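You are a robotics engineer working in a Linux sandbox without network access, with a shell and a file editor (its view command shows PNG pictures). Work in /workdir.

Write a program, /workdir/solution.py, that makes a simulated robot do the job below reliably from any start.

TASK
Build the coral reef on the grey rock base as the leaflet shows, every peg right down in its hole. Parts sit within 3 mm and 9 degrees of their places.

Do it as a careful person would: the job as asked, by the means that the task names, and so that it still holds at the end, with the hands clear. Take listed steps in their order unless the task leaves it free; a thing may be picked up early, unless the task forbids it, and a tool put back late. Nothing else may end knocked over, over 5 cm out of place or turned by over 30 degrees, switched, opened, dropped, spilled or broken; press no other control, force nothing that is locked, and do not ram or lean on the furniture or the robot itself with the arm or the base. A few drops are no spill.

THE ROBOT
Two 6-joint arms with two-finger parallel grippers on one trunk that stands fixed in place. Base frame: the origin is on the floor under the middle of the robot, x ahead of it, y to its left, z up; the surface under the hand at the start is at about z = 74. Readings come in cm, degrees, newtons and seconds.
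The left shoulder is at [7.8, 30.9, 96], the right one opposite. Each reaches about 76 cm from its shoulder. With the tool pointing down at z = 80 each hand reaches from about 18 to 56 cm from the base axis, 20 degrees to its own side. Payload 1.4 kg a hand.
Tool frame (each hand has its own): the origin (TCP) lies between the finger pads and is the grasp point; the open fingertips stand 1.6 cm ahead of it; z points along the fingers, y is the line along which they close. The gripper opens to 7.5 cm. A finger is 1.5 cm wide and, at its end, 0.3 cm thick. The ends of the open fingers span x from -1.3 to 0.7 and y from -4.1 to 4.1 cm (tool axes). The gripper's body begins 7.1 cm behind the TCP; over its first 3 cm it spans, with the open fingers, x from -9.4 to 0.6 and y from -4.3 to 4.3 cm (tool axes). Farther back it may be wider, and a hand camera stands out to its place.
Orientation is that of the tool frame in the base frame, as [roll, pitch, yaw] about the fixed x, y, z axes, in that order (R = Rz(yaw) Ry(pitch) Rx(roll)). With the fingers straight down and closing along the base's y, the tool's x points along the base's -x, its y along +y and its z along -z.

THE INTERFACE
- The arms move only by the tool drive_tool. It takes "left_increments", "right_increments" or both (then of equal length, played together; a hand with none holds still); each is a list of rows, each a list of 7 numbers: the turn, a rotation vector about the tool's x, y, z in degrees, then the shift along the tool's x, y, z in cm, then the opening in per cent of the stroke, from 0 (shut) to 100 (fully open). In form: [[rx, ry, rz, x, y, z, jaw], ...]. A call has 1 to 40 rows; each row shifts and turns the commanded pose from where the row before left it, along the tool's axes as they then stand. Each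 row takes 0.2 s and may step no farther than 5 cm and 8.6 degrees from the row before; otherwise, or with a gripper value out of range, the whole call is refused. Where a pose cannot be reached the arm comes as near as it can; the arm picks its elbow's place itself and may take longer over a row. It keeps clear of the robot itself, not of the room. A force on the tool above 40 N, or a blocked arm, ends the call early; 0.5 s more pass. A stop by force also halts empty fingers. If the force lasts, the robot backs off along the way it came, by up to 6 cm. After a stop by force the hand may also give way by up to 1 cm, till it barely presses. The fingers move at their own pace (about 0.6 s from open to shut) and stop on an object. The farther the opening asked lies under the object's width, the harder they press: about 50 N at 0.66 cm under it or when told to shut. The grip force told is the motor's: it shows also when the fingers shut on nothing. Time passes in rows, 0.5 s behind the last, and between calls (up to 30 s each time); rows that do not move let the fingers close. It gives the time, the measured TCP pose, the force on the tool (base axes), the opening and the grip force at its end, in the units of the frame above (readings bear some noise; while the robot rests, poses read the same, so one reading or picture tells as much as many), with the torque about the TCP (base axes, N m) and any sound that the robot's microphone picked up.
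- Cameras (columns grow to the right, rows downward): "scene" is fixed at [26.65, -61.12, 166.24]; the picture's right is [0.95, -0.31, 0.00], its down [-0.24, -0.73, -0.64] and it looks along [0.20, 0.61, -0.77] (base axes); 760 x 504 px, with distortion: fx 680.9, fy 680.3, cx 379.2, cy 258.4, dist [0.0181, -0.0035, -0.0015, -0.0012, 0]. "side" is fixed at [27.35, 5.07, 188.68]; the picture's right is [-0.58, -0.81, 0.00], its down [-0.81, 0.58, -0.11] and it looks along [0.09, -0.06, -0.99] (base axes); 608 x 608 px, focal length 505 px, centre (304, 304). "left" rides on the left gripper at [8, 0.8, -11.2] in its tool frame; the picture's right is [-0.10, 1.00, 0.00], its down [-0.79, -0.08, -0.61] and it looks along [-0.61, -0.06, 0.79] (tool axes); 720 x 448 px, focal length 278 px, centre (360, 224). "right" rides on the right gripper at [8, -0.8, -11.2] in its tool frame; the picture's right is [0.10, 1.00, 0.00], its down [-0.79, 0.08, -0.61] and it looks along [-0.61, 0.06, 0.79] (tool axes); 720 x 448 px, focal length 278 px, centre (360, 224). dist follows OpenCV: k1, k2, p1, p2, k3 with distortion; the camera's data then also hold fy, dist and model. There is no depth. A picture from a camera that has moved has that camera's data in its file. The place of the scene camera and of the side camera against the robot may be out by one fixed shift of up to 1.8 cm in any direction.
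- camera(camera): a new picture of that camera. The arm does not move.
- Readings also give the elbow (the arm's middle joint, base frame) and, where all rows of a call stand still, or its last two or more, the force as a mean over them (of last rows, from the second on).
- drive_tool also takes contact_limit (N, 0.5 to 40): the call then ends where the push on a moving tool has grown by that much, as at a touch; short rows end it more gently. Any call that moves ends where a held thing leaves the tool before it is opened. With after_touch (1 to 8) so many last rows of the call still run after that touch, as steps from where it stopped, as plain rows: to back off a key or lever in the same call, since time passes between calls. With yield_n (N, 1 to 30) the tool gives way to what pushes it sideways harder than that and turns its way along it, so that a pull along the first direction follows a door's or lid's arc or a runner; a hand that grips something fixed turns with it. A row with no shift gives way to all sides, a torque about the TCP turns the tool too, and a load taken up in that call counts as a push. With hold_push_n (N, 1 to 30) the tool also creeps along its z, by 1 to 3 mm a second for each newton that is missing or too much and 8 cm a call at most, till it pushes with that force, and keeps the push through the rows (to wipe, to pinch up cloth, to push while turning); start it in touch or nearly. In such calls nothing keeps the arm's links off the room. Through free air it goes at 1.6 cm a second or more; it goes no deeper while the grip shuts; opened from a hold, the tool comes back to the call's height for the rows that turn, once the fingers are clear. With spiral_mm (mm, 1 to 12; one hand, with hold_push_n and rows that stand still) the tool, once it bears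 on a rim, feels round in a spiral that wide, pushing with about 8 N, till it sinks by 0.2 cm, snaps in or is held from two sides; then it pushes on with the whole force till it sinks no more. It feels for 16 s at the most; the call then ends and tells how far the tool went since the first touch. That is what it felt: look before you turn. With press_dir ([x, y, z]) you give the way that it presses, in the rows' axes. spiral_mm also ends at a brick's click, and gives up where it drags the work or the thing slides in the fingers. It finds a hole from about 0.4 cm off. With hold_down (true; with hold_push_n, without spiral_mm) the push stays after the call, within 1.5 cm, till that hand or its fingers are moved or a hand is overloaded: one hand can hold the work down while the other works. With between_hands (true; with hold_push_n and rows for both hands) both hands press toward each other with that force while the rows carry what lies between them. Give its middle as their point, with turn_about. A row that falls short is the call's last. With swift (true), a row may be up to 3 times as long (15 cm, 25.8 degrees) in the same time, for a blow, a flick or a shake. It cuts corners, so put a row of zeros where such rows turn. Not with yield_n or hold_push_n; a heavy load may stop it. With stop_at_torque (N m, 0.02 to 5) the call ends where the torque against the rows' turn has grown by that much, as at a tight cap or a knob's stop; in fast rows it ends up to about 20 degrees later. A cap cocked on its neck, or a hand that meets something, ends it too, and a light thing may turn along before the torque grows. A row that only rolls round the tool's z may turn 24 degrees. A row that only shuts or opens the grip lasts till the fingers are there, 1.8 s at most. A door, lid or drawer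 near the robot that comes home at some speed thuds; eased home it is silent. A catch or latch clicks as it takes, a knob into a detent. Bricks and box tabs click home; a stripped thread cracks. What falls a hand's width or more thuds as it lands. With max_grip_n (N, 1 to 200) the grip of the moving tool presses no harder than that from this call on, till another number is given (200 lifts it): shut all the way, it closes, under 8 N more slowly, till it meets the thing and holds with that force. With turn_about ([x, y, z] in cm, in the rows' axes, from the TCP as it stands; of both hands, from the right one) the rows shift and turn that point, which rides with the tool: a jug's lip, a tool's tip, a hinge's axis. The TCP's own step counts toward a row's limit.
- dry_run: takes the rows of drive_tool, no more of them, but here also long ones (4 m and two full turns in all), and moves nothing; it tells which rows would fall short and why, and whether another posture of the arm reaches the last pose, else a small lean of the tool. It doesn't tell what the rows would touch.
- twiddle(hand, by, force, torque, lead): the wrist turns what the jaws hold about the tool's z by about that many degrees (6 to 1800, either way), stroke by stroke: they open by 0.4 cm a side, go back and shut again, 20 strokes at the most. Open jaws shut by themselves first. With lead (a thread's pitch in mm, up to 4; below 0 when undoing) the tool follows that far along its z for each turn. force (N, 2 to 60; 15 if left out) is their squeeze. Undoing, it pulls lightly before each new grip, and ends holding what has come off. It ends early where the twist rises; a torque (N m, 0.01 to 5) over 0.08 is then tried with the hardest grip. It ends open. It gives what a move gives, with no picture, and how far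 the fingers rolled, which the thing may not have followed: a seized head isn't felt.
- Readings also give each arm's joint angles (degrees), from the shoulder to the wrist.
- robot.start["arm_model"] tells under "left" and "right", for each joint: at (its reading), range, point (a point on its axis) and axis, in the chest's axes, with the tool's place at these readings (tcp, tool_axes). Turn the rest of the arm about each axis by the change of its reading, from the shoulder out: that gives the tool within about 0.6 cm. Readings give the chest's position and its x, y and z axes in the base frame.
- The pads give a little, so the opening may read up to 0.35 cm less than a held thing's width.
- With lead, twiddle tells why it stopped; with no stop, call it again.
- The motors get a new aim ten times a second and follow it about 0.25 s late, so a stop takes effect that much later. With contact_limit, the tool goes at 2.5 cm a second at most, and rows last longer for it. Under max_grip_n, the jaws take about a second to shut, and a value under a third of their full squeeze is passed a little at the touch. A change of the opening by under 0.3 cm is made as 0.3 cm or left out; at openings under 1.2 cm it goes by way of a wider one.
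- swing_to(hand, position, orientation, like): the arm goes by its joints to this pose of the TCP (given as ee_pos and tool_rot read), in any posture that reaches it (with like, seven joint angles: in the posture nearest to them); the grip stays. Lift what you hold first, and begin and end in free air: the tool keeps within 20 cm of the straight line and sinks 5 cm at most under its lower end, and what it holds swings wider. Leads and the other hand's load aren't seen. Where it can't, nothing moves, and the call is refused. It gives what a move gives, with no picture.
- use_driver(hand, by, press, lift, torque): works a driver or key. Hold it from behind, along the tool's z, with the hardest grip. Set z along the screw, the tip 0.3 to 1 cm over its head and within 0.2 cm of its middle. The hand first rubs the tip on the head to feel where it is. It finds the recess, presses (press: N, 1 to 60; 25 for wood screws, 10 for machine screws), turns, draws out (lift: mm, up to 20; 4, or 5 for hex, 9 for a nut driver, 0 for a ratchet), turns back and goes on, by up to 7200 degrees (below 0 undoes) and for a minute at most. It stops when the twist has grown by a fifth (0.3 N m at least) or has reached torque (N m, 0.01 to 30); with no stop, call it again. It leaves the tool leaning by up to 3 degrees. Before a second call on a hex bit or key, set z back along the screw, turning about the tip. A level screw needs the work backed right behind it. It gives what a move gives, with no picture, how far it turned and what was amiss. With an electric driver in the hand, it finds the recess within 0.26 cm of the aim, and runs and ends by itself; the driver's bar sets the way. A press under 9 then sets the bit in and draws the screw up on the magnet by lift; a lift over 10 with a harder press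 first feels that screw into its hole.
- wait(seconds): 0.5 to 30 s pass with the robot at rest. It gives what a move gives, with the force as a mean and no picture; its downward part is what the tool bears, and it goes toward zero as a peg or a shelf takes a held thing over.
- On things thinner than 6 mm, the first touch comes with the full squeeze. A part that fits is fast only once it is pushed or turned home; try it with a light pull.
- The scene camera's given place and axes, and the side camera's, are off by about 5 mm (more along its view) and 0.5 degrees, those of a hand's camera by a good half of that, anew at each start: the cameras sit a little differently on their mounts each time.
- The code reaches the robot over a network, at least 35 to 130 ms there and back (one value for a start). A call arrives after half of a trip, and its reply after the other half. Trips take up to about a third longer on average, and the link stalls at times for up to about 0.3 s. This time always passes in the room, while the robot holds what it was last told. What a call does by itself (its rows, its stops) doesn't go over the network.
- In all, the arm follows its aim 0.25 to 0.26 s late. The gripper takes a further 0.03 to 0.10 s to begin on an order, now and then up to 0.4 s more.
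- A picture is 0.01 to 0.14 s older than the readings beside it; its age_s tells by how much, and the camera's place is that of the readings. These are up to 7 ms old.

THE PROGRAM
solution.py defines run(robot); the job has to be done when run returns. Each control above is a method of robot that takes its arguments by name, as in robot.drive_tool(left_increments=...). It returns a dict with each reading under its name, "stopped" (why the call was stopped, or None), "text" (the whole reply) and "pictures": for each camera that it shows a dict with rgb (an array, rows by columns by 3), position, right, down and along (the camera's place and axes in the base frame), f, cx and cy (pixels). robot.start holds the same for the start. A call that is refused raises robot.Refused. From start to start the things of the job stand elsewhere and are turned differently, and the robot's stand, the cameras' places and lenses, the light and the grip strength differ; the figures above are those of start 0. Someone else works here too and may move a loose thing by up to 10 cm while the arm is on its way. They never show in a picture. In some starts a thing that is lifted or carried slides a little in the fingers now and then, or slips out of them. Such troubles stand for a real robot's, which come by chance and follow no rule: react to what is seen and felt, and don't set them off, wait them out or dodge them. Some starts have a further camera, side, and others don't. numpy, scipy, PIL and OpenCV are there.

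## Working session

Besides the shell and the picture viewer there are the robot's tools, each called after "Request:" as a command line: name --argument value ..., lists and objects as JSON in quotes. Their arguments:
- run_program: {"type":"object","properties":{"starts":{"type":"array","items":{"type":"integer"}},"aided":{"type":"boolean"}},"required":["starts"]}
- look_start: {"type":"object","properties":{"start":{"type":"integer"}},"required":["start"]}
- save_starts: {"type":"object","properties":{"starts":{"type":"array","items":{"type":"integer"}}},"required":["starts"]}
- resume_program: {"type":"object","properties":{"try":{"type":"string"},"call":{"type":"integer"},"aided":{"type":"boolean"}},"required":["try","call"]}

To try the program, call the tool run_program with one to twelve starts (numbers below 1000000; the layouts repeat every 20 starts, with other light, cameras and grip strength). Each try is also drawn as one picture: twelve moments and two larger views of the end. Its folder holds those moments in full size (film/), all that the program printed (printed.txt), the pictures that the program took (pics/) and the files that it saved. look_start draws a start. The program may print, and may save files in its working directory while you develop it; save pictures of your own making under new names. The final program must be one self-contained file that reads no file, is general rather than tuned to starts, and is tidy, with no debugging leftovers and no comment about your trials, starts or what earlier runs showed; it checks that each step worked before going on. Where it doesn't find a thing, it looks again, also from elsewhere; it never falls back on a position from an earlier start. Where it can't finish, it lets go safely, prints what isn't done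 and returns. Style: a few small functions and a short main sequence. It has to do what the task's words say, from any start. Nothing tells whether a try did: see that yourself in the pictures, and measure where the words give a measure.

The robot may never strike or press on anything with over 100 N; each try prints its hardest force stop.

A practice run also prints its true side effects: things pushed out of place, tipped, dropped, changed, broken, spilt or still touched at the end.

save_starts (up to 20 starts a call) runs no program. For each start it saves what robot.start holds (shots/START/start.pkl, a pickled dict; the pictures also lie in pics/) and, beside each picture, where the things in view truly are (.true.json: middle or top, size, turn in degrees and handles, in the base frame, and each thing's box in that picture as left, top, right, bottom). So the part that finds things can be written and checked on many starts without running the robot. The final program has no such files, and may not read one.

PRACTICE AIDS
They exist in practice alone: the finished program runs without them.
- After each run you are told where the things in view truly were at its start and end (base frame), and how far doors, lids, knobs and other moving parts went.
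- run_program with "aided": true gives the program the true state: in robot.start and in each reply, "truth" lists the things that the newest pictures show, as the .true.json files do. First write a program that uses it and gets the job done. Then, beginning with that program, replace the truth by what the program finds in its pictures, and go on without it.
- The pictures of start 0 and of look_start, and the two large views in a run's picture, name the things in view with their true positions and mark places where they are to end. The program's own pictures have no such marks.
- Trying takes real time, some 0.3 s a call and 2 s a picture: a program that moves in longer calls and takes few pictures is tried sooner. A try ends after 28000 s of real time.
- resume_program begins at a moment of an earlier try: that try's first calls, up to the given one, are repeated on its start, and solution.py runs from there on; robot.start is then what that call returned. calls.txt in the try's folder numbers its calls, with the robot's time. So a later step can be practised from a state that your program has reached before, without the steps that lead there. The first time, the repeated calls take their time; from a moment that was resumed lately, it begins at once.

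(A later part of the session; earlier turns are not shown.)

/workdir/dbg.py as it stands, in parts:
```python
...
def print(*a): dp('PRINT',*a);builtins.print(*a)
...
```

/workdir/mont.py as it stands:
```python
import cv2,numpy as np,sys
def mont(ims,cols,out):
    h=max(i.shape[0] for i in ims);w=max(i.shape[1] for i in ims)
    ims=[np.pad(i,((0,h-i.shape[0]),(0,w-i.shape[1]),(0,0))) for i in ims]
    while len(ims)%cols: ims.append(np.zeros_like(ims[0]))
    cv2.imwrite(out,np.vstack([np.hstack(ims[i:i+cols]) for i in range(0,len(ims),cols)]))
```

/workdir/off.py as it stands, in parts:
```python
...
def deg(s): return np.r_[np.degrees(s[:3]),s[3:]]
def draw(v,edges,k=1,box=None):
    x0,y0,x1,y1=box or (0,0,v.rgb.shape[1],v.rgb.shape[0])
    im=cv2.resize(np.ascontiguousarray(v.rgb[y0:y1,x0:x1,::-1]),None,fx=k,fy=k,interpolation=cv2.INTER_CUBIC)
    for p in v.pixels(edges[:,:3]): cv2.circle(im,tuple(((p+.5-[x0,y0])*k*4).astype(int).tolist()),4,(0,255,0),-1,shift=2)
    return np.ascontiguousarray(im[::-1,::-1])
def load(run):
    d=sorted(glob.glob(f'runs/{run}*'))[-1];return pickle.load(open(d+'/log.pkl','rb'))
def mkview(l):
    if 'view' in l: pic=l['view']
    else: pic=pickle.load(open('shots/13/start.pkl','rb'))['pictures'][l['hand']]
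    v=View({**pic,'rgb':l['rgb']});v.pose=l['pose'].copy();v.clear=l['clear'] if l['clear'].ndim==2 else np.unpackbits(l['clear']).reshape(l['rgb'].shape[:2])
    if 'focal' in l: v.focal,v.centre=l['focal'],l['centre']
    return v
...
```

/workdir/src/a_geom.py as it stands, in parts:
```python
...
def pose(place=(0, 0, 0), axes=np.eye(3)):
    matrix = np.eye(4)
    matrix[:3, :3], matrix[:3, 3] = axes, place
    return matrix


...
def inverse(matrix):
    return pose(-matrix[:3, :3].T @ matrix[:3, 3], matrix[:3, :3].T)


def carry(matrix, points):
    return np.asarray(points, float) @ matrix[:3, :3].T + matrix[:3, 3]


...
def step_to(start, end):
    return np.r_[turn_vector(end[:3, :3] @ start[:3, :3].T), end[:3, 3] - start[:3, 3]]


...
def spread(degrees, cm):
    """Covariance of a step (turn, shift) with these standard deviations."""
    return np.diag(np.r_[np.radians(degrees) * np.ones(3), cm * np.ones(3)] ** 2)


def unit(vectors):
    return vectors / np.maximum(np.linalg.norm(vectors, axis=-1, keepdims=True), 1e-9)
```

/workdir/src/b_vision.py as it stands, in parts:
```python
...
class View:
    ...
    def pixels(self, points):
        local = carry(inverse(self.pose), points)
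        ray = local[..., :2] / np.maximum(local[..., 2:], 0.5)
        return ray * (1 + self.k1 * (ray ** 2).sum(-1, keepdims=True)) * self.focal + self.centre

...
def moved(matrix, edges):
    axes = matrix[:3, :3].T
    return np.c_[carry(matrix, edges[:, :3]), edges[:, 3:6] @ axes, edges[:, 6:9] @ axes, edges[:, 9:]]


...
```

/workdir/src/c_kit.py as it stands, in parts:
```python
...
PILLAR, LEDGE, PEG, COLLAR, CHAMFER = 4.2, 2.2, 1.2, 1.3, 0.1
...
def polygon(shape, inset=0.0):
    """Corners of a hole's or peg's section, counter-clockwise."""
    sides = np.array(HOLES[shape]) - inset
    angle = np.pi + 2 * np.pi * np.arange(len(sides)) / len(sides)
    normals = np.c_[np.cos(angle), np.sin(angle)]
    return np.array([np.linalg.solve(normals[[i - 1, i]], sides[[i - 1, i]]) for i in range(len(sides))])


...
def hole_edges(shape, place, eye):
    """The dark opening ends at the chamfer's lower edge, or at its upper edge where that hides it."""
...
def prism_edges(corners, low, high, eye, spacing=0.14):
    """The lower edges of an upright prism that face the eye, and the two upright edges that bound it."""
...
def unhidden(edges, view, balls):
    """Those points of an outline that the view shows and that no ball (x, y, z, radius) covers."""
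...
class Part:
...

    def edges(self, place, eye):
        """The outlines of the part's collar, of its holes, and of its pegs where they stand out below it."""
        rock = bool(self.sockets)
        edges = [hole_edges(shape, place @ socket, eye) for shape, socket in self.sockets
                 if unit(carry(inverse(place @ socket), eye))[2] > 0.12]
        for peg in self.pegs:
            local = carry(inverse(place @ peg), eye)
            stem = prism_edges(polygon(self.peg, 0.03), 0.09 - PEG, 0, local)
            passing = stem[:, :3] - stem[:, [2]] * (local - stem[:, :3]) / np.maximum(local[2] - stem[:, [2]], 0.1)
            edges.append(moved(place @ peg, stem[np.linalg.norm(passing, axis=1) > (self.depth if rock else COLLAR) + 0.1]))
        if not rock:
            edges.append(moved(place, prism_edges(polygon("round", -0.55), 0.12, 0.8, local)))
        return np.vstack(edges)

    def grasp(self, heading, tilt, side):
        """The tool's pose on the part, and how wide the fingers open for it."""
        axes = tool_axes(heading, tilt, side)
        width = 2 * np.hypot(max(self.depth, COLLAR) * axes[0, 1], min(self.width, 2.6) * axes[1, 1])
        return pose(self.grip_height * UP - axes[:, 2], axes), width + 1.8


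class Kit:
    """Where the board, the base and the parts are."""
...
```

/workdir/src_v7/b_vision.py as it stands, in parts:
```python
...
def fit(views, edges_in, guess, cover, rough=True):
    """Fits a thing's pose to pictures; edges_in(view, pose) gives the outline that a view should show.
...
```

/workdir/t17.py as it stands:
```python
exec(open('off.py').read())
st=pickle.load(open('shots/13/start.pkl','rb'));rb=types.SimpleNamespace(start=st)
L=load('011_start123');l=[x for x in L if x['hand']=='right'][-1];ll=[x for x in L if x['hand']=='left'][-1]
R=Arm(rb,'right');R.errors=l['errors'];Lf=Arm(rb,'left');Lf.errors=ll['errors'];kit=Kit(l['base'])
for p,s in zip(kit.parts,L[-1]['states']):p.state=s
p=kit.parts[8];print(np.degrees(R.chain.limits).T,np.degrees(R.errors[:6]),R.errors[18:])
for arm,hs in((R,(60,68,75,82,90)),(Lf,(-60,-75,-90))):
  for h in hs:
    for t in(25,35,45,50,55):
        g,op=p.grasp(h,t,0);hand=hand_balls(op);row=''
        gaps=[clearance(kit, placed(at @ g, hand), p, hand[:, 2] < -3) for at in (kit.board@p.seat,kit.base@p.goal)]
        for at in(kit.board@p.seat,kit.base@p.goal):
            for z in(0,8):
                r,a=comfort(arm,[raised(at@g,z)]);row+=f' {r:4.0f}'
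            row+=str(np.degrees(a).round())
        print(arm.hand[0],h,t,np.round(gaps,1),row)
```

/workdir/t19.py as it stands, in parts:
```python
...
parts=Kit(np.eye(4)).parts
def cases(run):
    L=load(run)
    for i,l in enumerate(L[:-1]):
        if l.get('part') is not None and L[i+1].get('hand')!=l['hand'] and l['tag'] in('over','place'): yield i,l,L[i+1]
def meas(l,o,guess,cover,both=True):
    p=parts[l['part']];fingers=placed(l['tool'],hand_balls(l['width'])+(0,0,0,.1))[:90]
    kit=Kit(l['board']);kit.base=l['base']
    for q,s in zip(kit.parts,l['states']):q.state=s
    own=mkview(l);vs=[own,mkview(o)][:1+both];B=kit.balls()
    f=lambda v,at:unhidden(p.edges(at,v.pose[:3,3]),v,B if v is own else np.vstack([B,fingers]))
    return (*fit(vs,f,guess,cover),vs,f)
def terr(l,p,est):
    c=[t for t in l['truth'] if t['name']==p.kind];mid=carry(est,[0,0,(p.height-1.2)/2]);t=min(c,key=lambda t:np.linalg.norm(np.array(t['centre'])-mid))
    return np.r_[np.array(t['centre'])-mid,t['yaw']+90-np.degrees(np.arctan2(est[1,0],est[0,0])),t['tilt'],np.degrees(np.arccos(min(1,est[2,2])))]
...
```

```bash
cd /workdir && cat t19.py; cat runs/011_start15/out.txt | cut -c1-170 | sed -n '1,22p;62,90p'; cat runs/011_start15/printed.txt
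```

```text
exec(open('off.py').read())
import sys
parts=Kit(np.eye(4)).parts
def cases(run):
    L=load(run)
    for i,l in enumerate(L[:-1]):
        if l.get('part') is not None and L[i+1].get('hand')!=l['hand'] and l['tag'] in('over','place'): yield i,l,L[i+1]
def meas(l,o,guess,cover,both=True):
    p=parts[l['part']];fingers=placed(l['tool'],hand_balls(l['width'])+(0,0,0,.1))[:90]
    kit=Kit(l['board']);kit.base=l['base']
    for q,s in zip(kit.parts,l['states']):q.state=s
    own=mkview(l);vs=[own,mkview(o)][:1+both];B=kit.balls()
    f=lambda v,at:unhidden(p.edges(at,v.pose[:3,3]),v,B if v is own else np.vstack([B,fingers]))
    return (*fit(vs,f,guess,cover),vs,f)
def terr(l,p,est):
    c=[t for t in l['truth'] if t['name']==p.kind];mid=carry(est,[0,0,(p.height-1.2)/2]);t=min(c,key=lambda t:np.linalg.norm(np.array(t['centre'])-mid))
    return np.r_[np.array(t['centre'])-mid,t['yaw']+90-np.degrees(np.arctan2(est[1,0],est[0,0])),t['tilt'],np.degrees(np.arccos(min(1,est[2,2])))]
if __name__=='__main__':
  R={};rng=np.random.default_rng(0);t0=time.time()
  for s in (0,1,4,6,7,8,10,11,12,14):
    for i,l,o in cases(f'009_start{s}'):
        p=parts[l['part']];at=l['tool']@l['held']
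        f,left,hits,share,_,_=meas(l,o,at,spread(4,.25))
        R.setdefault(p.kind,[]).append(np.r_[deg(step_to(at,f)),terr(l,p,at),terr(l,p,f),hits,share,deg(np.sqrt(np.diag(left)))])
  for k,r in R.items():
    r=np.array(r);print(k.ljust(14),'step rms',np.sqrt((r[:,:6]**2).mean(0)),'before sd',r[:,6:10].std(0),'%.1f'%np.sqrt(((r[:,10]-r[:,11])**2).mean()),'after',r[:,12:16].std(0),'%.1f'%np.sqrt(((r[:,16]-r[:,17])**2).mean()),'hits',r[:,18].mean().round(),'%.2f %.2f'%(r[:,19].mean(),r[:,19].min()),r[:,20:23].mean(0))
  print(time.time()-t0)
find_base (9, array([49.4 , 11.66]), np.float64(-0.44674361738001733))
find_base (9, array([51.39, 13.38]), np.float64(-3.456674964979216))
   look 0 c 4 get_bearings r True 278 0.89 innov [-0.56 -0.9  -0.32 -0.44 -0.    0.08] w 7.51 
find_base (9, array([52.68, 10.58]), np.float64(0.04257279928282319))
   look 1 c 8 get_bearings l True 234 0.75 innov [-0.22  1.45 -0.21  0.23  0.17  0.08] w 7.51 
cup coral call 8 left [-30.    15.     0.     1.55   0.    32.78   1.93]
   look 2 c 11 pick l True 118 0.84 innov [-0.3   0.22 -0.3  -0.03 -0.3   0.03] w 4.59 
   settle 11 F [1.2, -0.4, 1.5] w 4.59 off [-0.48 -0.04  0.04  0.14 -0.15  0.23]
   look 3 c 14 pick l True 100 0.83 innov [-0.12 -0.04  0.14 -0.02  0.06  0.01] w 4.59 
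   settle 18 F [-0.5, 0.0, 0.5] w 4.59 off [ 0.11 -0.17  0.05  0.03 -0.03  0.05]
   look 4 c 20 pick l True 80 0.80 innov [ 0.05  0.01 -0.04  0.01 -0.02 -0.  ] w 2.62 
   look 5 c 24 pick l True 120 0.80 innov [-0.02  0.08 -0.   -0.02 -0.05 -0.05] w 2.62 
   look 6 c 28 place l True 164 0.71 innov [ 0.27  0.2   0.01  0.13  0.27 -0.04] w 2.62 
   look 7 c 30 place r True 200 0.97 innov [-0.42 -0.6   0.07  0.24 -0.07 -0.09] w 7.51 
   settle 30 F [0.2, 0.4, 0.4] w 2.62 off [ 0.28  0.43 -0.09  0.18  0.28  0.46]
   look 8 c 34 place l True 161 0.72 innov [ 0.13  0.03 -0.07 -0.03 -0.02 -0.1 ] w 2.62 
   hover 36 F [0.4, -0.1, 0.8] w 2.62 off [ 0.14 -0.35  0.02  0.06 -0.13  1.67]
   down -0.18 48 F [0.8, -1.0, 2.1] w 2.62 off [ 0.16 -0.71  0.18 -0.01  0.06 -0.14]
   look 9 c 50 place l True 132 0.69 innov [ 0.08 -0.18 -0.08  0.06 -0.11  0.02] w 4.62 
rock pillar call 54 left [-45.    25.     0.     1.74   0.    49.85   2.  ]
   look 10 c 57 pick l True 192 0.74 innov [ 0.11 -0.11 -0.05  0.11 -0.08  0.03] w 5.41 
   settle 58 F [1.4, 0.5, 0.2] w 5.41 off [-0.04 -0.26 -0.16  0.04 -0.1   0.13]
tube sponge call 191 right [30.   30.    0.    1.58  0.   38.22  1.76]
   look 34 c 194 pick r True 239 0.84 innov [ 0.7  -0.34  0.08  0.19  0.36  0.34] w 5.41 
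   settle 196 F [-0.8, -0.3, 0.9] w 5.41 off [ 0.06  0.14  0.11 -0.01  0.04 -0.06]
   look 35 c 201 pick r True 111 0.68 innov [ 0.38 -0.08 -0.11  0.07  0.1   0.1 ] w 5.41 
   settle 205 F [-0.9, -1.1, -0.1] w 5.41 off [ 0.05  0.26 -0.07 -0.05 -0.03 -0.04]
   look 36 c 207 pick r True 60 0.76 innov [ 0.04 -0.02 -0.14  0.02 -0.05  0.02] w 3.16 
   look 37 c 211 pick r True 172 0.76 innov [ 0.07  0.08 -0.01  0.01 -0.11 -0.03] w 3.16 
   look 38 c 215 place r True 210 0.86 innov [-0.26  0.01  0.08 -0.01 -0.11 -0.04] w 3.16 
   look 39 c 217 place l True 111 0.66 innov [ 0.35 -0.06  0.03  0.04  0.12 -0.07] w 5.34 
   settle 218 F [-1.6, -1.8, -0.7] w 3.13 off [-0.61  0.54  0.03 -0.16 -0.09 -0.13]
   look 40 c 222 place r True 187 0.81 innov [-0.13  0.03  0.05 -0.02 -0.05 -0.08] w 3.13 
   hover 224 F [2.0, 2.0, 0.5] w 3.13 off [ 0.19 -0.24 -0.09  0.09  0.23  1.65]
   down -0.15 234 F [-0.2, 1.0, 1.4] w 3.09 off [ 0.27 -0.21 -0.14  0.08  0.04 -0.11]
   look 41 c 236 place r True 134 0.72 innov [ 0.   -0.09  0.14 -0.02  0.1   0.04] w 5.3 
rock ledge call 240 left [-90.    45.   -12.     1.2   12.    13.18   1.5 ]
   look 42 c 244 pick l True 61 0.60 innov [ 0.36  0.65 -0.13 -0.39 -0.24 -0.13] w 6.15 
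   settle 244 F [-0.9, 0.5, 0.0] w 6.15 off [ 0.07  1.37 -0.13 -0.23 -0.27 -0.01]
   look 43 c 246 pick l True 33 0.66 innov [ 0.14  0.09 -0.04 -0.06 -0.02 -0.05] w 6.15 
   settle 251 F [0.7, -1.0, -0.7] w 6.15 off [-0.13  0.12  0.05  0.08  0.03  0.08]
   look 44 c 254 pick l False 33 0.66 innov [ 0.14  0.09 -0.04 -0.06 -0.02 -0.05] w 4.96 
   look 45 c 264 pick l True 47 0.70 innov [ 0.2   0.17  0.16 -0.03  0.11 -0.12] w 4.42 
   measure None [-3.82 -0.23 -3.21  0.   -0.31 -0.21] 
   look 46 c 267 place l True 63 0.75 innov [-0.1  -0.29  0.24  0.18  0.2  -0.07] w 4.42 
   look 47 c 269 place r True 178 0.89 innov [-0.12 -0.09 -0.16  0.03 -0.13 -0.07] w 5.3 
   measure None [ 0.03 -0.49 -0.07  0.02 -0.13 -0.04] 
   settle 270 F [1.7, 0.5, -3.0] w 4.42 off [-0.16 -1.11 -0.05  0.08  0.16  0.27]
   look 48 c 274 place l True 69 0.74 innov [-0.13 -0.24  0.11  0.12  0.05  0.07] w 4.42 
   hover 276 F [-0.5, -0.1, -2.5] w 4.42 off [-0.02 -0.25  0.02 -0.01 -0.04  1.54]
   down -0.07 285 F [0.7, -0.1, -0.4] w 4.42 off [-0.12  0.33  0.    0.04 -0.03 -0.01]
not built: []
```

```bash
cd /workdir && grep -h "down \|^[a-z]" runs/011_start16/out.txt | cut -c1-170; echo; grep -c "False" runs/011_*/out.txt; grep -h "False" runs/011_*/out.txt | cut -c1-150 | head -40
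```

```text
find_base (9, array([48.84, 12.78]), np.float64(0.24538604581210413))
find_base (7, array([53.78, 17.01]), np.float64(-2.649693077004398))
find_base (9, array([48.6 , 11.68]), np.float64(-0.9342963074082722))
cup coral call 8 left [-30.    20.     0.     1.58   0.    31.9    1.77]
   down -0.04 52 F [-1.2, 0.3, 2.2] w 2.58 off [-0.19 -0.5  -0.16  0.01  0.06 -0.03]
rock pillar call 58 left [-45.    25.     0.     1.74   0.    38.28   2.  ]
   down -0.04 95 F [-0.5, -0.8, 0.9] w 3.43 off [-0.12 -0.21 -0.15  0.08  0.04 -0.02]
rock pillar call 101 right [30.   30.    0.    1.13  0.   20.26  1.89]
   down -0.14 143 F [-1.1, -1.1, 0.4] w 3.5 off [ 0.3  -0.41  0.14 -0.    0.04 -0.1 ]
tube sponge call 149 left [-15.    30.     0.     1.37   0.    35.52   1.77]
   down -0.15 190 F [-2.0, 0.8, 3.3] w 2.55 off [ 0.15 -0.63 -0.08  0.13  0.09 -0.14]
tube sponge call 196 right [30.   30.    0.    1.58  0.   46.05  1.74]
   down -0.17 236 F [-0.1, 0.4, 1.2] w 3.16 off [ 0.33  0.09 -0.16 -0.01  0.13 -0.11]
rock ledge call 242 left [-90.    40.   -18.     1.75  18.     8.19   1.59]
rock ledge call 258 left [-90.    45.   -18.     1.36  18.    14.9    1.5 ]
rock ledge call 264 left [-90.    45.   -18.     1.36  18.    14.49   1.5 ]
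sea fan call 277 left [-75.    40.     0.     1.6    0.    25.89   1.79]
   down -0.87 316 F [-0.9, -0.4, 0.3] w 2.41 off [ 0.04  0.41  0.25 -0.16  0.03 -0.86]
staghorn coral call 321 left [-75.    35.     0.     1.61   0.    16.41   1.8 ]
   down -1.06 364 F [-2.5, 0.1, 0.3] w 2.41 off [ 0.03 -0.44 -0.18  0.01 -0.02 -1.06]
staghorn coral call 369 right [75.   45.    0.    2.31  0.   30.74  2.  ]
   down -0.99 412 F [-1.2, 0.0, -0.9] w 2.41 off [-0.05  0.41  0.12 -0.08 -0.07 -1.01]
sea urchin call 418 left [ 0.   25.    0.    2.17  0.   45.08  2.  ]
   down -0.16 457 F [0.0, 0.0, 0.5] w 3.74 off [-0.1  -0.67 -0.06  0.09 -0.02 -0.11]
brain coral call 463 left [-30.    30.     0.     1.16   0.    58.19   1.96]
   down -0.08 500 F [-1.1, 0.7, 1.9] w 3.81 off [-0.02 -0.22  0.19  0.13  0.01 -0.06]
sea anemone call 505 right [30.   30.    0.    1.35  0.   43.16  2.  ]
   down -0.21 544 F [-0.2, 0.7, 1.4] w 3.33 off [ 0.12 -0.37  0.05  0.02  0.05 -0.16]
plate coral call 550 right [30.   30.    0.    1.22  0.   57.21  1.71]
   down -0.12 587 F [0.0, 0.0, 1.1] w 3.37 off [ 0.17 -0.22  0.07  0.02  0.12 -0.09]

runs/011_start1002/out.txt:1
runs/011_start123/out.txt:0
runs/011_start15/out.txt:1
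runs/011_start16/out.txt:0
runs/011_start17/out.txt:1
runs/011_start18/out.txt:0
runs/011_start19/out.txt:1
runs/011_start249/out.txt:1
runs/011_start4365/out.txt:0
runs/011_start523454/out.txt:0
runs/011_start70007/out.txt:1
runs/011_start88811/out.txt:1
   look 51 c 286 pick l False 72 0.76 innov [-0.03 -0.18 -0.09  0.06  0.08  0.01] w 5.04 
   look 44 c 254 pick l False 33 0.66 innov [ 0.14  0.09 -0.04 -0.06 -0.02 -0.05] w 4.96 
   look 48 c 275 pick l False 69 0.75 innov [-0.05 -0.11 -0.08  0.03  0.01  0.01] w 5.05 
   look 44 c 258 pick l False 52 0.76 innov [-0.07  0.03 -0.07 -0.04 -0.05  0.03] w 4.91 
   look 47 c 270 pick l False 73 0.78 innov [-0.05 -0.17 -0.17  0.05  0.09  0.  ] w 4.99 
   look 47 c 272 pick l False 69 0.75 innov [-0.02 -0.08 -0.1   0.01 -0.02  0.01] w 5.04 
   look 44 c 251 pick l False 47 0.68 innov [ 0.08 -0.    0.02 -0.01 -0.04  0.01] w 4.96 
```

```bash
cd /workdir && python t17.py 2>&1 | cut -c1-170; grep -h "^rock ledge call" -A40 runs/011_*/out.txt | grep "down\|^rock ledge\|hover" | cut -c1-130 | head -60
```

```text
[[-148.  -88.    2.  -88.    2. -118.]
 [ 173.  118.  175.   88.  178.  118.]] [ 0.71 -0.19 -0.01 -2.82  1.18 -3.25] [-2.   -0.7   0.18]
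r 60 25 [4.3 0.9]    41   26[ 12.  52.  54.  62.  65. -57.]  -99  -99[ 33.  71.   2.  78.  77. -20.]
r 60 35 [3.9 0.8]    52   37[  9.  47.  67.  51.  56. -57.]    4  -99[ 32.  69.   8.  69.  73. -19.]
r 60 45 [2.3 0.8]    45   45[  6.  43.  77.  39.  47. -57.]   38   20[ 31.  52.  44.  42.  69. -17.]
r 60 50 [1.  0.8]    40   40[  5.  42.  81.  33.  42. -56.]   47   34[ 31.  46.  58.  29.  67. -15.]
r 60 55 [-0.4  0.8]    36   35[  3.  41.  86.  27.  37. -54.]   55   45[ 30.  41.  69.  18.  65. -14.]
r 68 25 [4.3 0.9]    36   19[ 12.  55.  48.  69.  64. -66.]  -99  -99[ 33.  71.   2.  79.  74. -27.]
r 68 35 [3.9 0.9]    44   28[  9.  51.  59.  60.  54. -67.]  -99  -99[ 32.  69.   8.  71.  68. -26.]
r 68 45 [2.3 0.9]    42   37[  6.  48.  67.  51.  44. -68.]   32   11[ 30.  57.  35.  49.  63. -24.]
r 68 50 [1.  0.9]    37   37[  4.  47.  71.  47.  39. -68.]   43   28[ 29.  49.  52.  35.  60. -23.]
r 68 55 [-0.4  0.9]    32   32[  3.  47.  74.  43.  34. -68.]   51   39[ 28.  44.  63.  23.  58. -20.]
r 75 25 [4.3 1. ]    30   13[ 12.  59.  41.  75.  63. -74.]  -99  -99[ 33.  71.   2.  80.  71. -34.]
r 75 35 [3.9 1. ]    35   20[  9.  55.  50.  68.  53. -76.]  -99  -99[ 31.  69.   8.  73.  64. -33.]
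r 75 45 [2.3 1. ]    40   24[  5.  54.  56.  64.  42. -78.]   26  -99[ 29.  66.  15.  62.  58. -31.]
r 75 50 [1. 1.]    35   26[  4.  54.  59.  62.  37. -80.]   36   19[ 28.  54.  43.  42.  55. -29.]
r 75 55 [-0.4  1. ]    30   28[  3.  54.  61.  60.  32. -81.]   45   32[ 27.  48.  56.  30.  52. -27.]
r 82 25 [4.3 1. ]    24    6[ 12.  63.  32.  82.  62. -82.]  -99  -99[ 32.  71.   2.  82.  69. -41.]
r 82 35 [3.9 1. ]    26    9[  9.  62.  38.  79.  52. -85.]  -99  -99[ 30.  69.   8.  75.  61. -41.]
r 82 45 [2.3 1. ]    26   10[  5.  62.  41.  78.  42. -89.]   15  -99[ 28.  69.  10.  67.  53. -39.]
r 82 50 [1. 1.]    26    9[  4.  63.  42.  79.  37. -91.]   28    1[ 27.  63.  25.  56.  50. -37.]
r 82 55 [-0.4  1. ]    24    8[  3.  64.  41.  80.  32. -94.]   37   21[ 26.  54.  45.  40.  46. -35.]
r 90 25 [4.3 1. ]    17  -99[ 12.  69.  20.  88.  62. -91.]  -99  -99[ 32.  71.   3.  84.  66. -49.]
r 90 35 [3.9 1. ]    14  -99[  9.  70.  21.  88.  52. -95.]  -99  -99[ 30.  69.   8.  78.  58. -49.]
r 90 45 [2.3 1. ]     8  -99[   5.   71.   22.   88.   42. -100.]  -99  -99[ 27.  66.  16.  67.  49. -47.]
r 90 50 [1. 1.]     3  -99[   4.   71.   25.   87.   38. -103.]   11  -99[ 26.  65.  22.  62.  45. -46.]
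r 90 55 [-0.4  1. ]   -99  -99[   3.   72.   26.   87.   33. -106.]   23  -99[ 25.  70.  12.  62.  41. -44.]
l -60 25 [3.6 0.4]   -99  -99[44. 76. 13. 53. 89. -2.]   33    9[ 25.  54.  33.  71.  75. -33.]
l -60 35 [ 2.  -0.1]   -99  -99[43. 72. 23. 47. 89. -2.]   51   37[ 23.  40.  61.  48.  69. -32.]
l -60 45 [ 1.  -0.8]    20   10[43. 67. 34. 32. 89. -1.]   61   55[ 20.  32.  79.  30.  63. -30.]
l -60 50 [ 0.9 -1.2]    33   28[43. 60. 52. 17. 88. -1.]   58   57[ 19.  29.  86.  21.  59. -29.]
l -60 55 [-0.4 -1.3]    42   39[43. 56. 63.  5. 88. -1.]   54   54[ 18.  27.  93.  12.  56. -27.]
l -75 25 [3.7 1. ]   -99  -99[ 43.  76.  13.  56.  83. -15.]   25  -99[ 24.  68.   6.  88.  70. -48.]
l -75 35 [3.  0.8]   -99  -99[ 42.  72.  22.  49.  80. -15.]   42   25[ 21.  46.  49.  61.  62. -48.]
l -75 45 [0.9 0.4]    14   -0[ 41.  72.  24.  39.  76. -14.]   51   42[ 18.  39.  66.  45.  53. -47.]
l -75 50 [-0.4  0.2]    28   23[ 40.  62.  47.  21.  75. -13.]   47   47[ 17.  36.  73.  37.  49. -46.]
l -75 55 [-1.8 -0.4]    38   35[ 40.  58.  59.   9.  73. -12.]   43   43[ 16.  34.  79.  29.  45. -44.]
l -90 25 [1.  0.8]   -99  -99[ 42.  76.  12.  61.  77. -29.]   11  -99[ 23.  62.  17.  83.  67. -64.]
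l -90 35 [-0.7 -0.8]   -99  -99[ 40.  73.  20.  53.  71. -29.]   26  -99[ 20.  64.  14.  87.  57. -66.]
l -90 45 [-0.9 -0.6]   -99  -99[ 39.  80.   8.  51.  65. -27.]   36   19[ 17.  51.  43.  68.  47. -67.]
l -90 50 [-0.9 -0.6]    14    2[ 38.  72.  26.  37.  62. -26.]   40   25[ 16.  49.  50.  63.  42. -66.]
l -90 55 [-1.8 -1.4]    26   21[ 37.  64.  45.  21.  60. -24.]   35   31[ 14.  47.  55.  57.  37. -66.]
rock ledge call 249 left [-90.    45.   -15.     1.35  15.    14.4    1.5 ]
rock ledge call 262 left [-90.    45.   -15.     1.35  15.    14.1    1.5 ]
rock ledge call 274 left [-90.    45.   -15.     1.35  15.    13.74   1.5 ]
   hover 309 F [-0.1, 0.6, -2.2] w 4.42 off [ 0.16 -0.02 -0.05 -0.04 -0.02  1.44]
   down -0.01 318 F [0.1, 0.3, -1.6] w 4.42 off [-0.04 -0.1  -0.    0.04  0.02  0.01]
   hover 355 F [0.2, -0.7, -0.1] w 2.45 off [-0.03 -0.2   0.05  0.09 -0.03  1.48]
   down -0.15 365 F [-1.4, -0.1, 1.6] w 2.45 off [-0.37 -0.52  0.1   0.04 -0.14 -0.12]
rock ledge call 307 left [-90.    40.   -15.     2.03  15.    10.44   1.67]
rock ledge call 324 left [-90.    40.   -15.     2.03  15.    10.74   1.67]
rock ledge call 339 left [-90.    40.   -15.     2.03  15.    10.51   1.67]
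   hover 374 F [1.5, 0.1, -3.2] w 4.4 off [ 0.04 -0.18  0.05  0.01 -0.    1.3 ]
   down -0.07 384 F [-1.4, 1.1, -1.6] w 4.37 off [-0.06 -0.35  0.17  0.08 -0.03 -0.06]
   hover 422 F [0.1, 0.0, -0.2] w 2.43 off [-0.24  0.1  -0.05 -0.02  0.01  1.39]
   down -0.19 432 F [-1.0, 1.0, 2.1] w 2.43 off [-0.51 -0.47  0.01  0.07 -0.05 -0.14]
rock ledge call 240 left [-90.    45.   -12.     1.2   12.    13.18   1.5 ]
   hover 276 F [-0.5, -0.1, -2.5] w 4.42 off [-0.02 -0.25  0.02 -0.01 -0.04  1.54]
   down -0.07 285 F [0.7, -0.1, -0.4] w 4.42 off [-0.12  0.33  0.    0.04 -0.03 -0.01]
   hover 323 F [0.6, 0.1, 0.2] w 2.45 off [ 0.09 -0.16 -0.2   0.03  0.04  1.64]
   down -0.22 334 F [-2.2, -0.5, 0.5] w 2.45 off [-0.36 -0.75  0.09  0.01 -0.14 -0.18]
rock ledge call 242 left [-90.    40.   -18.     1.75  18.     8.19   1.59]
rock ledge call 258 left [-90.    45.   -18.     1.36  18.    14.9    1.5 ]
rock ledge call 264 left [-90.    45.   -18.     1.36  18.    14.49   1.5 ]
   hover 307 F [1.4, -0.2, 0.1] w 2.41 off [-0.08 -0.23  0.17  0.11  0.03  1.57]
   down -0.87 316 F [-0.9, -0.4, 0.3] w 2.41 off [ 0.04  0.41  0.25 -0.16  0.03 -0.86]
   hover 353 F [-1.8, 0.2, -0.1] w 2.41 off [ 0.05 -0.19 -0.15  0.   -0.05  1.58]
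   down -1.06 364 F [-2.5, 0.1, 0.3] w 2.41 off [ 0.03 -0.44 -0.18  0.01 -0.02 -1.06]
rock ledge call 236 left [-90.    45.   -15.     1.35  15.    11.77   1.5 ]
rock ledge call 251 left [-90.    45.   -15.     1.35  15.    11.25   1.5 ]
rock ledge call 263 left [-90.    45.   -15.     1.35  15.    11.16   1.5 ]
   hover 297 F [2.0, 0.1, -2.3] w 4.46 off [ 0.35  0.21  0.03 -0.16  0.05  1.14]
   down -0.01 306 F [0.5, 0.2, -1.2] w 4.46 off [ 0.11 -0.43  0.11  0.01 -0.09  0.03]
   hover 344 F [0.7, -0.2, 0.1] w 2.42 off [0.16 0.04 0.03 0.01 0.02 1.4 ]
   down -0.23 354 F [-3.3, 0.1, -0.1] w 2.42 off [-0.36 -0.69  0.03  0.12 -0.   -0.19]
rock ledge call 236 left [-90.    40.   -18.     1.75  18.    10.07   1.59]
rock ledge call 252 left [-90.    40.   -18.     1.75  18.    10.09   1.59]
rock ledge call 258 left [-90.    40.   -18.     1.75  18.    10.18   1.59]
   hover 302 F [0.8, -0.3, 0.9] w 2.42 off [ 0.07 -0.33  0.1   0.1   0.06  1.63]
   down -0.99 312 F [-1.1, 0.6, 0.1] w 2.42 off [ 0.18  0.    0.15 -0.09  0.02 -0.88]
   hover 349 F [0.2, -0.4, 0.1] w 2.42 off [-0.11 -0.01 -0.08 -0.05 -0.01  1.49]
   down -0.88 358 F [-0.4, -0.2, -0.4] w 2.42 off [-0.    0.35 -0.2  -0.22  0.03 -0.79]
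rock ledge call 241 left [-90.    45.   -12.     1.2   12.    10.54   1.5 ]
   hover 279 F [-0.2, 0.6, -2.3] w 4.43 off [-0.01  0.35 -0.11 -0.17 -0.04  1.27]
   down -0.06 288 F [-0.2, 0.5, -1.0] w 4.43 off [-0.11  0.28 -0.03  0.07 -0.07 -0.04]
   hover 325 F [-0.1, 0.5, 0.5] w 2.46 off [ 0.02 -0.14  0.16  0.03  0.02  1.46]
   down -0.30 335 F [0.1, -0.4, 0.3] w 2.46 off [-0.43 -0.47 -0.05  0.04 -0.12 -0.27]
rock ledge call 240 left [-90.    45.   -15.     1.35  15.    11.85   1.5 ]
rock ledge call 254 left [-90.    45.   -15.     1.35  15.    11.6    1.5 ]
rock ledge call 259 left [-90.    45.   -15.     1.35  15.    11.52   1.5 ]
   hover 293 F [1.6, 0.2, -3.5] w 4.38 off [ 0.08  0.11 -0.07 -0.01  0.    1.41]
   down 0.01 302 F [0.1, 0.3, -1.0] w 4.38 off [-0.12 -0.13 -0.09  0.02 -0.09  0.04]
   hover 338 F [0.2, -0.7, 0.5] w 2.44 off [-0.18 -0.51  0.    0.1   0.02  1.5 ]
   down -0.12 347 F [1.0, 0.0, 1.3] w 2.44 off [-0.4  -0.48  0.05  0.02 -0.06 -0.1 ]
rock ledge call 238 left [-90.    40.   -12.     1.91  12.     8.92   1.59]
   hover 275 F [-0.7, -0.5, -2.8] w 4.39 off [ 0.07  0.06  0.01  0.04 -0.02  1.6 ]
   down -0.03 284 F [-0.9, -1.0, -1.5] w 4.39 off [-0.23  0.04  0.11  0.   -0.01 -0.01]
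   hover 322 F [-0.9, 0.6, 0.7] w 2.42 off [-0.   -0.08 -0.03  0.01 -0.04  1.3 ]
   down -0.10 331 F [1.1, 0.7, 2.6] w 2.42 off [-0.13 -0.36  0.13  0.05 -0.02 -0.06]
rock ledge call 239 left [-90.    40.    -9.     1.84   9.    11.33   1.59]
   hover 274 F [-0.5, 0.3, -2.4] w 4.39 off [ 0.08  0.31 -0.23 -0.18 -0.09  1.37]
   down -0.09 283 F [-0.5, 0.4, -1.7] w 4.39 off [-0.11  0.22 -0.07  0.04 -0.15 -0.05]
```

```bash
cd /workdir && cat > t21.py <<'E'
exec(open('off.py').read())
for run in sorted(glob.glob('runs/009_*')):
    L=pickle.load(open(run+'/log.pkl','rb'));T=[l for l in L if l.get('truth')][-1]['truth']
    b=[t for t in T if t['name']=='rock base'][0]
    heads=[ln.split('call')[1][:30] for ln in open(run+'/out.txt') if ln.startswith('tube sponge')]
    print(run[9:],[round(t['yaw']-b['yaw'],1) for t in T if t['name']=='tube sponge'],heads)
E
python t21.py; grep -h "^tube sponge" runs/011_*/out.txt | cut -c18-50 | cut -d' ' -f2- | sort | uniq -c
```

```text
start0 [0.0, -1.0] [' 125\n', ' 165\n']
start1 [1.0, -1.0] [' 125\n', ' 167\n']
start10 [0.0, -1.0] [' 126\n', ' 165\n']
start11 [0.0, -2.0] [' 125\n', ' 165\n']
start12 [0.0, -1.0] [' 126\n', ' 168\n']
start14 [0.0, -1.0] [' 125\n', ' 166\n']
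start3 [0.0, -2.0] [' 126\n', ' 165\n']
start4 [0.0, -1.0] [' 129\n', ' 168\n']
start6 [-1.0, -2.0] [' 127\n', ' 167\n']
start7 [0.0, -1.0] [' 126\n', ' 166\n']
start8 [1.0, -1.0] [' 122\n', ' 162\n']
start9 [-1.0, -2.0] [' 124\n', ' 163\n']
      1 left [-15.    30.     0.     
      3 left [-30.    20.     0.     
      4 left [-30.    25.     0.     
      4 left [-30.    30.     0.     
     11 right [30.   30.    0.    1.5
      1 right [30.   35.    0.    1.9
```

```bash
cd /workdir && cp -r src src_v8 && python - <<'E'
import re
s=open('src/c_kit.py').read()
old=s[s.index('    def edges(self, place, eye):\n        """The outlines of the part'):s.index('    def grasp(self')]
new='''    def edges(self, place, eye):
        """The outlines of the part's collar or of its holes, and of its pegs while it is out of the kit."""
        local = carry(inverse(place), eye)
        edges = [hole_edges(shape, socket, local) for shape, socket in self.sockets if unit(local - socket[:3, 3])[2] > 0.12]
        if not self.sockets:
            edges.append(prism_edges(polygon("round", -0.55), 0.12, 0.8, local))
        radius, spare = (self.depth, self.width - self.depth) if self.sockets else (COLLAR, 0)
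        for peg in self.pegs if self.state == "held" else []:
            stem = moved(peg, prism_edges(polygon(self.peg, 0.03), 0.09 - PEG, 0, carry(inverse(peg), local)))
            passing = stem[:, :3] - stem[:, [2]] * (local - stem[:, :3]) / np.maximum(local[2] - stem[:, [2]], 0.1)
            edges.append(stem[np.hypot(passing[:, 0], np.maximum(abs(passing[:, 1]) - spare, 0)) > radius + 0.1])
        return moved(place, np.vstack([np.zeros((0, 12)), *edges]))

'''
open('src/c_kit.py','w').write(s.replace(old,new))
E
cat > t22.py <<'E'
exec(open('off.py').read())
def mkkit(l):
    kit=Kit(l['board']);kit.base=l['base']
    for q,s in zip(kit.parts,l['states']):q.state=s
    return kit
def sight(view,kit,part,at,cover):
    balls=kit.balls(part)
    return fit([view],lambda v,at:unhidden(part.edges(at,v.pose[:3,3]),v,balls),at,cover)
COV=np.diag(np.r_[np.radians([1,1,2]),.07,.07,.4]**2)
if __name__=='__main__':
  R={}
  for run in sorted(glob.glob('runs/011_*')):
    L=pickle.load(open(run+'/log.pkl','rb'));n=0
    for i,l in enumerate(L):
        if l['tag']=='pick' and l['part'] is None and l['width']>3.9:
            kit=mkkit(l);v=mkview(l)
            ps=[p for p in kit.parts if p.state=='rack'];p=min(ps,key=lambda p:np.linalg.norm((kit.board@p.seat)[:2,3]-l['tool'][:2,3]));at=kit.board@p.seat
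            key='hi' if l['tool'][2,3]-at[2,3]>p.height+2.5 else 'lo'
            f,left,hits,share=sight(v,kit,p,at,COV);R.setdefault((p.kind,key),[]).append(np.r_[hits,share,deg(step_to(at,f))[3:]])
        if l['tag']=='place' and l['part'] is None and l['others'][0][3] is None:
            kit=mkkit(l);v=mkview(l);p=kit.parts[L[i-1]['part']] if L[i-1]['part'] is not None else None
            if p is None or kit.parts[5].state=='rack' and p.goal[2,3]>83:continue
            at=kit.base@p.goal
            f,left,hits,share=sight(v,kit,p,at,COV);R.setdefault((p.kind,'built'),[]).append(np.r_[hits,share,deg(step_to(at,f))[3:]])
            # absent: before it is put there
            j=i-1
            while L[j-1]['tag']=='place' and L[j-1]['part'] is not None or L[j-1]['others'][0][3] is not None and L[j-1]['tag']=='place':j-=1
            k2=mkkit(L[j]);q=k2.parts[L[j]['part']];q.state='built'
            f,left,hits,share=sight(mkview(L[j]),k2,q,at,COV);R.setdefault((p.kind,'absent'),[]).append(np.r_[hits,share,deg(step_to(at,f))[3:]])
  for k in sorted(R):
    r=np.array(R[k]);print(k[0].ljust(15),k[1].ljust(7),len(r),'hits',r[:,0].min(),r[:,0].max(),'share %.2f %.2f %.2f'%(r[:,1].min(),np.median(r[:,1]),r[:,1].max()),'mean',r[:,2:].mean(0),'z %.2f %.2f'%(r[:,4].min(),r[:,4].max()))
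E
python t22.py
```

```text
brain coral     absent  10 hits 4.0 11.0 share 0.12 0.22 0.34 mean [0.03 0.01 0.54] z 0.48 0.62
brain coral     built   10 hits 25.0 30.0 share 0.78 0.86 0.94 mean [-0.    0.01  0.07] z 0.01 0.11
brain coral     hi      10 hits 22.0 29.0 share 0.69 0.78 0.91 mean [-0.01  0.    0.03] z -0.00 0.06
brain coral     lo      10 hits 23.0 31.0 share 0.72 0.86 0.97 mean [-0.02 -0.    0.05] z 0.02 0.07
cup coral       absent  11 hits 3.0 9.0 share 0.09 0.16 0.28 mean [ 0.03 -0.01  0.74] z 0.64 0.83
cup coral       built   11 hits 19.0 30.0 share 0.59 0.75 0.94 mean [-0.    0.    0.05] z 0.03 0.08
cup coral       hi      12 hits 20.0 30.0 share 0.62 0.78 0.94 mean [0.   0.02 0.08] z 0.04 0.11
cup coral       lo      12 hits 16.0 28.0 share 0.50 0.77 0.88 mean [ 0.   -0.    0.07] z -0.02 0.13
plate coral     absent  10 hits 4.0 11.0 share 0.12 0.22 0.34 mean [0.02 0.   0.53] z 0.27 0.73
plate coral     built   10 hits 26.0 32.0 share 0.81 0.95 1.00 mean [-0.02  0.    0.07] z 0.04 0.10
plate coral     hi      10 hits 24.0 30.0 share 0.75 0.84 0.94 mean [-0.01 -0.    0.02] z -0.04 0.06
plate coral     lo      10 hits 23.0 32.0 share 0.72 0.92 1.00 mean [-0.02 -0.01  0.03] z -0.03 0.06
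rock ledge      absent  10 hits 6.0 20.0 share 0.11 0.21 0.36 mean [ 0.01  0.02 -0.73] z -1.54 0.53
rock ledge      built   10 hits 14.0 54.0 share 0.52 0.79 0.96 mean [ 0.01 -0.01  0.01] z -0.01 0.04
rock ledge      hi      29 hits 38.0 54.0 share 0.68 0.86 0.96 mean [ 0.01 -0.   -0.01] z -0.05 0.02
rock ledge      lo      29 hits 0.0 53.0 share 0.00 0.82 0.95 mean [-0. -0.  0.] z -0.04 0.06
rock pillar     absent  24 hits 0.0 7.0 share 0.00 0.06 0.44 mean [-0.    0.   -0.02] z -0.43 0.21
rock pillar     built   24 hits 0.0 16.0 share 0.00 0.78 1.00 mean [ 0.  0. -0.] z -0.03 0.01
rock pillar     hi      24 hits 11.0 16.0 share 0.69 0.94 1.00 mean [ 0.   -0.   -0.03] z -0.07 0.01
rock pillar     lo      24 hits 11.0 16.0 share 0.69 0.94 1.00 mean [ 0.   -0.   -0.01] z -0.05 0.01
sea anemone     absent  10 hits 4.0 16.0 share 0.12 0.23 0.50 mean [ 0.02 -0.    0.6 ] z 0.54 0.66
sea anemone     built   10 hits 24.0 31.0 share 0.75 0.95 0.97 mean [-0.05  0.04  0.06] z 0.02 0.08
sea anemone     hi      10 hits 25.0 32.0 share 0.78 0.95 1.00 mean [-0.02  0.02  0.04] z 0.02 0.07
sea anemone     lo      10 hits 25.0 32.0 share 0.78 0.97 1.00 mean [-0.03  0.03  0.05] z 0.02 0.06
sea fan         absent  10 hits 4.0 7.0 share 0.12 0.16 0.22 mean [-0.  -0.   0.1] z 0.07 0.14
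sea fan         built   10 hits 9.0 23.0 share 0.28 0.52 0.72 mean [ 0.   -0.01  0.01] z -0.04 0.07
sea fan         hi      12 hits 23.0 32.0 share 0.72 0.84 1.00 mean [-0.02 -0.03  0.03] z -0.07 0.12
sea fan         lo      12 hits 18.0 27.0 share 0.56 0.70 0.84 mean [-0.03 -0.03  0.08] z 0.04 0.11
sea urchin      absent  10 hits 5.0 8.0 share 0.17 0.21 0.28 mean [ 0.01 -0.01  0.43] z 0.40 0.49
sea urchin      built   10 hits 13.0 28.0 share 0.45 0.86 0.97 mean [-0.01  0.01  0.04] z -0.28 0.12
sea urchin      hi      10 hits 20.0 25.0 share 0.69 0.86 0.86 mean [-0.02 -0.02 -0.02] z -0.08 0.05
sea urchin      lo      10 hits 23.0 28.0 share 0.79 0.84 0.97 mean [-0.02 -0.03 -0.01] z -0.05 0.04
staghorn coral  absent  19 hits 3.0 10.0 share 0.09 0.19 0.31 mean [-0.01 -0.    0.29] z 0.17 0.44
staghorn coral  built   19 hits 25.0 32.0 share 0.78 0.94 1.00 mean [0.03 0.   0.08] z 0.01 0.11
staghorn coral  hi      22 hits 20.0 32.0 share 0.88 0.97 1.00 mean [-0.02 -0.01  0.03] z -0.03 0.08
staghorn coral  lo      22 hits 27.0 32.0 share 0.84 0.95 1.00 mean [-0.04 -0.02  0.06] z 0.03 0.08
tube sponge     absent  24 hits 4.0 11.0 share 0.12 0.19 0.34 mean [ 0.01 -0.    0.39] z 0.31 0.52
tube sponge     built   24 hits 18.0 32.0 share 0.56 0.91 1.00 mean [ 0.   -0.01  0.06] z -0.33 0.13
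tube sponge     hi      24 hits 20.0 32.0 share 0.62 0.84 1.00 mean [-0.01  0.01  0.03] z -0.03 0.09
tube sponge     lo      24 hits 20.0 31.0 share 0.69 0.88 0.97 mean [-0.02  0.01  0.03] z -0.05 0.07
```

```bash
cd /workdir && cat > t23.py <<'E'
__name__='x';exec(open('t19.py').read())
for p in parts:p.state='held'
import sys
kind=sys.argv[1];o=[]
for run in sorted(glob.glob('runs/011_*'))[:int(sys.argv[2])]:
    run=run[5:]
    L=pickle.load(open(f'runs/{run}/log.pkl','rb'))
    for i,l in enumerate(L[:-1]):
        if not(l.get('part') is not None and L[i+1].get('hand') not in(None,l['hand']) and l['tag'] in('over','place') and L[i+1]['tag'] in('obs','place')):continue
        p=parts[l['part']];at=l['tool']@l['held']
        if p.kind!=kind:continue
        f,left,hits,share,vs,fn=meas(l,L[i+1],at,spread(4,.25));print(run,deg(step_to(at,f)),hits,'%.2f'%share)
        for v in vs:
            c=v.pixels(carry(f,(0,0,.3))).astype(int);h=int(278*(2.6 if len(p.pegs)<2 else 9)/np.linalg.norm(v.pose[:3,3]-f[:3,3]))
            box=(max(0,c[0]-h),max(0,c[1]-h),c[0]+h,c[1]+h)
            o+=[draw(v,fn(v,f),300/(2*h),box),draw(v,fn(v,at),300/(2*h),box)]
mont(o,4,'v/a.png')
E
python t23.py "sea urchin" 3
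```

```text
011_start1002 [-0.21 -0.2  -2.48 -0.11  0.02  0.11] 73 0.75
011_start15 [ 0.19  0.12 -1.38 -0.21 -0.    0.19] 84 0.88
```

View /workdir/v/a.png

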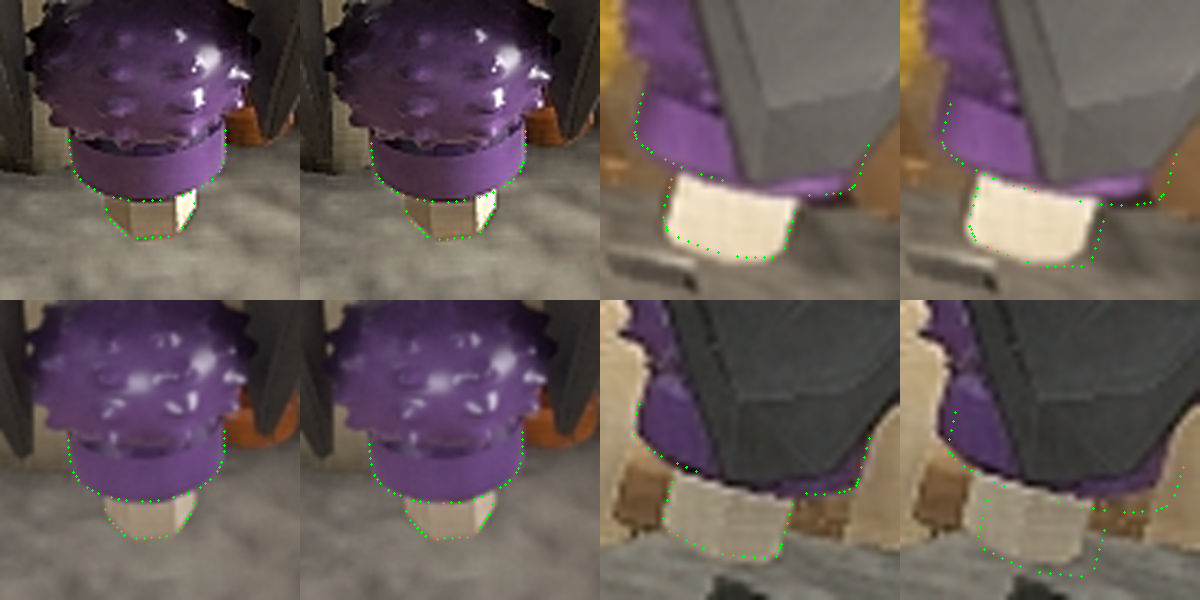

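```bash
cd /workdir && cat > t24.py <<'E'
__name__='x';exec(open('t19.py').read())
for p in parts:p.state='held'
R={}
for s in (0,1,4,6,7,8,10,11,12,14):
    for i,l,o in cases(f'009_start{s}'):
        p=parts[l['part']];at=l['tool']@l['held']
        f,left,hits,share,_,_=meas(l,o,at,spread(4,.25))
        R.setdefault((l['part'],p.kind),[]).append(np.r_[deg(step_to(at,f)),terr(l,p,at),terr(l,p,f),hits,share])
for k,r in R.items():
    r=np.array(r);print(k[1].ljust(14),'step',r[:,3:6].mean(0),'before',r[:,6:9].mean(0),r[:,6:9].std(0),'after',r[:,12:15].mean(0),r[:,12:15].std(0),'%.2f'%r[:,19].min())
E
python t24.py
```

```text
cup coral      step [-0.02 -0.04  0.11] before [-0.   -0.06  0.03] [0.04 0.06 0.06] after [ 0.04  0.   -0.07] [0.05 0.06 0.04] 0.62
rock pillar    step [0.02 0.01 0.  ] before [-0.01 -0.05  0.02] [0.04 0.06 0.03] after [-0.02 -0.05  0.01] [0.05 0.06 0.03] 0.66
rock pillar    step [-0.04  0.01  0.02] before [-0.03 -0.1   0.03] [0.05 0.05 0.03] after [ 0.01 -0.1   0.01] [0.06 0.08 0.04] 0.54
tube sponge    step [-0.04  0.03  0.09] before [-0.06 -0.03  0.06] [0.08 0.04 0.06] after [ 0.04 -0.02 -0.03] [0.05 0.04 0.03] 0.60
tube sponge    step [-0.08 -0.03  0.04] before [ 0.01 -0.07 -0.01] [0.06 0.05 0.04] after [ 0.12 -0.08 -0.04] [0.09 0.08 0.03] 0.52
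rock ledge     step [ 0.01 -0.1  -0.07] before [ 0.28 -0.14  0.17] [0.5  0.09 0.35] after [ 0.27 -0.04  0.24] [0.49 0.05 0.46] 0.61
sea fan        step [-0.07  0.01  0.07] before [-0.05 -0.12  0.08] [0.05 0.07 0.05] after [ 0.05 -0.16  0.01] [0.09 0.06 0.03] 0.63
staghorn coral step [-0.08  0.02  0.08] before [-0.06 -0.03  0.06] [0.05 0.04 0.03] after [-0.02 -0.05 -0.02] [0.06 0.06 0.05] 0.63
staghorn coral step [-0.01  0.02  0.05] before [ 0.03 -0.1  -0.  ] [0.06 0.05 0.02] after [ 0.02 -0.11 -0.05] [0.06 0.05 0.06] 0.66
sea urchin     step [-0.17 -0.01  0.14] before [-0.17 -0.09  0.11] [0.04 0.07 0.06] after [ 0.   -0.04 -0.02] [0.05 0.05 0.06] 0.65
brain coral    step [ 0.01 -0.03  0.02] before [-0.02 -0.04  0.02] [0.06 0.06 0.04] after [-0.02 -0.02  0.  ] [0.07 0.06 0.04] 0.64
sea anemone    step [-0.06  0.05  0.11] before [-0.07  0.01  0.04] [0.07 0.06 0.02] after [ 0.01 -0.06 -0.07] [0.05 0.07 0.03] 0.62
plate coral    step [-0.02 -0.01  0.08] before [ 0.07 -0.17  0.06] [0.07 0.07 0.04] after [ 0.1  -0.13 -0.03] [0.07 0.05 0.03] 0.72
```

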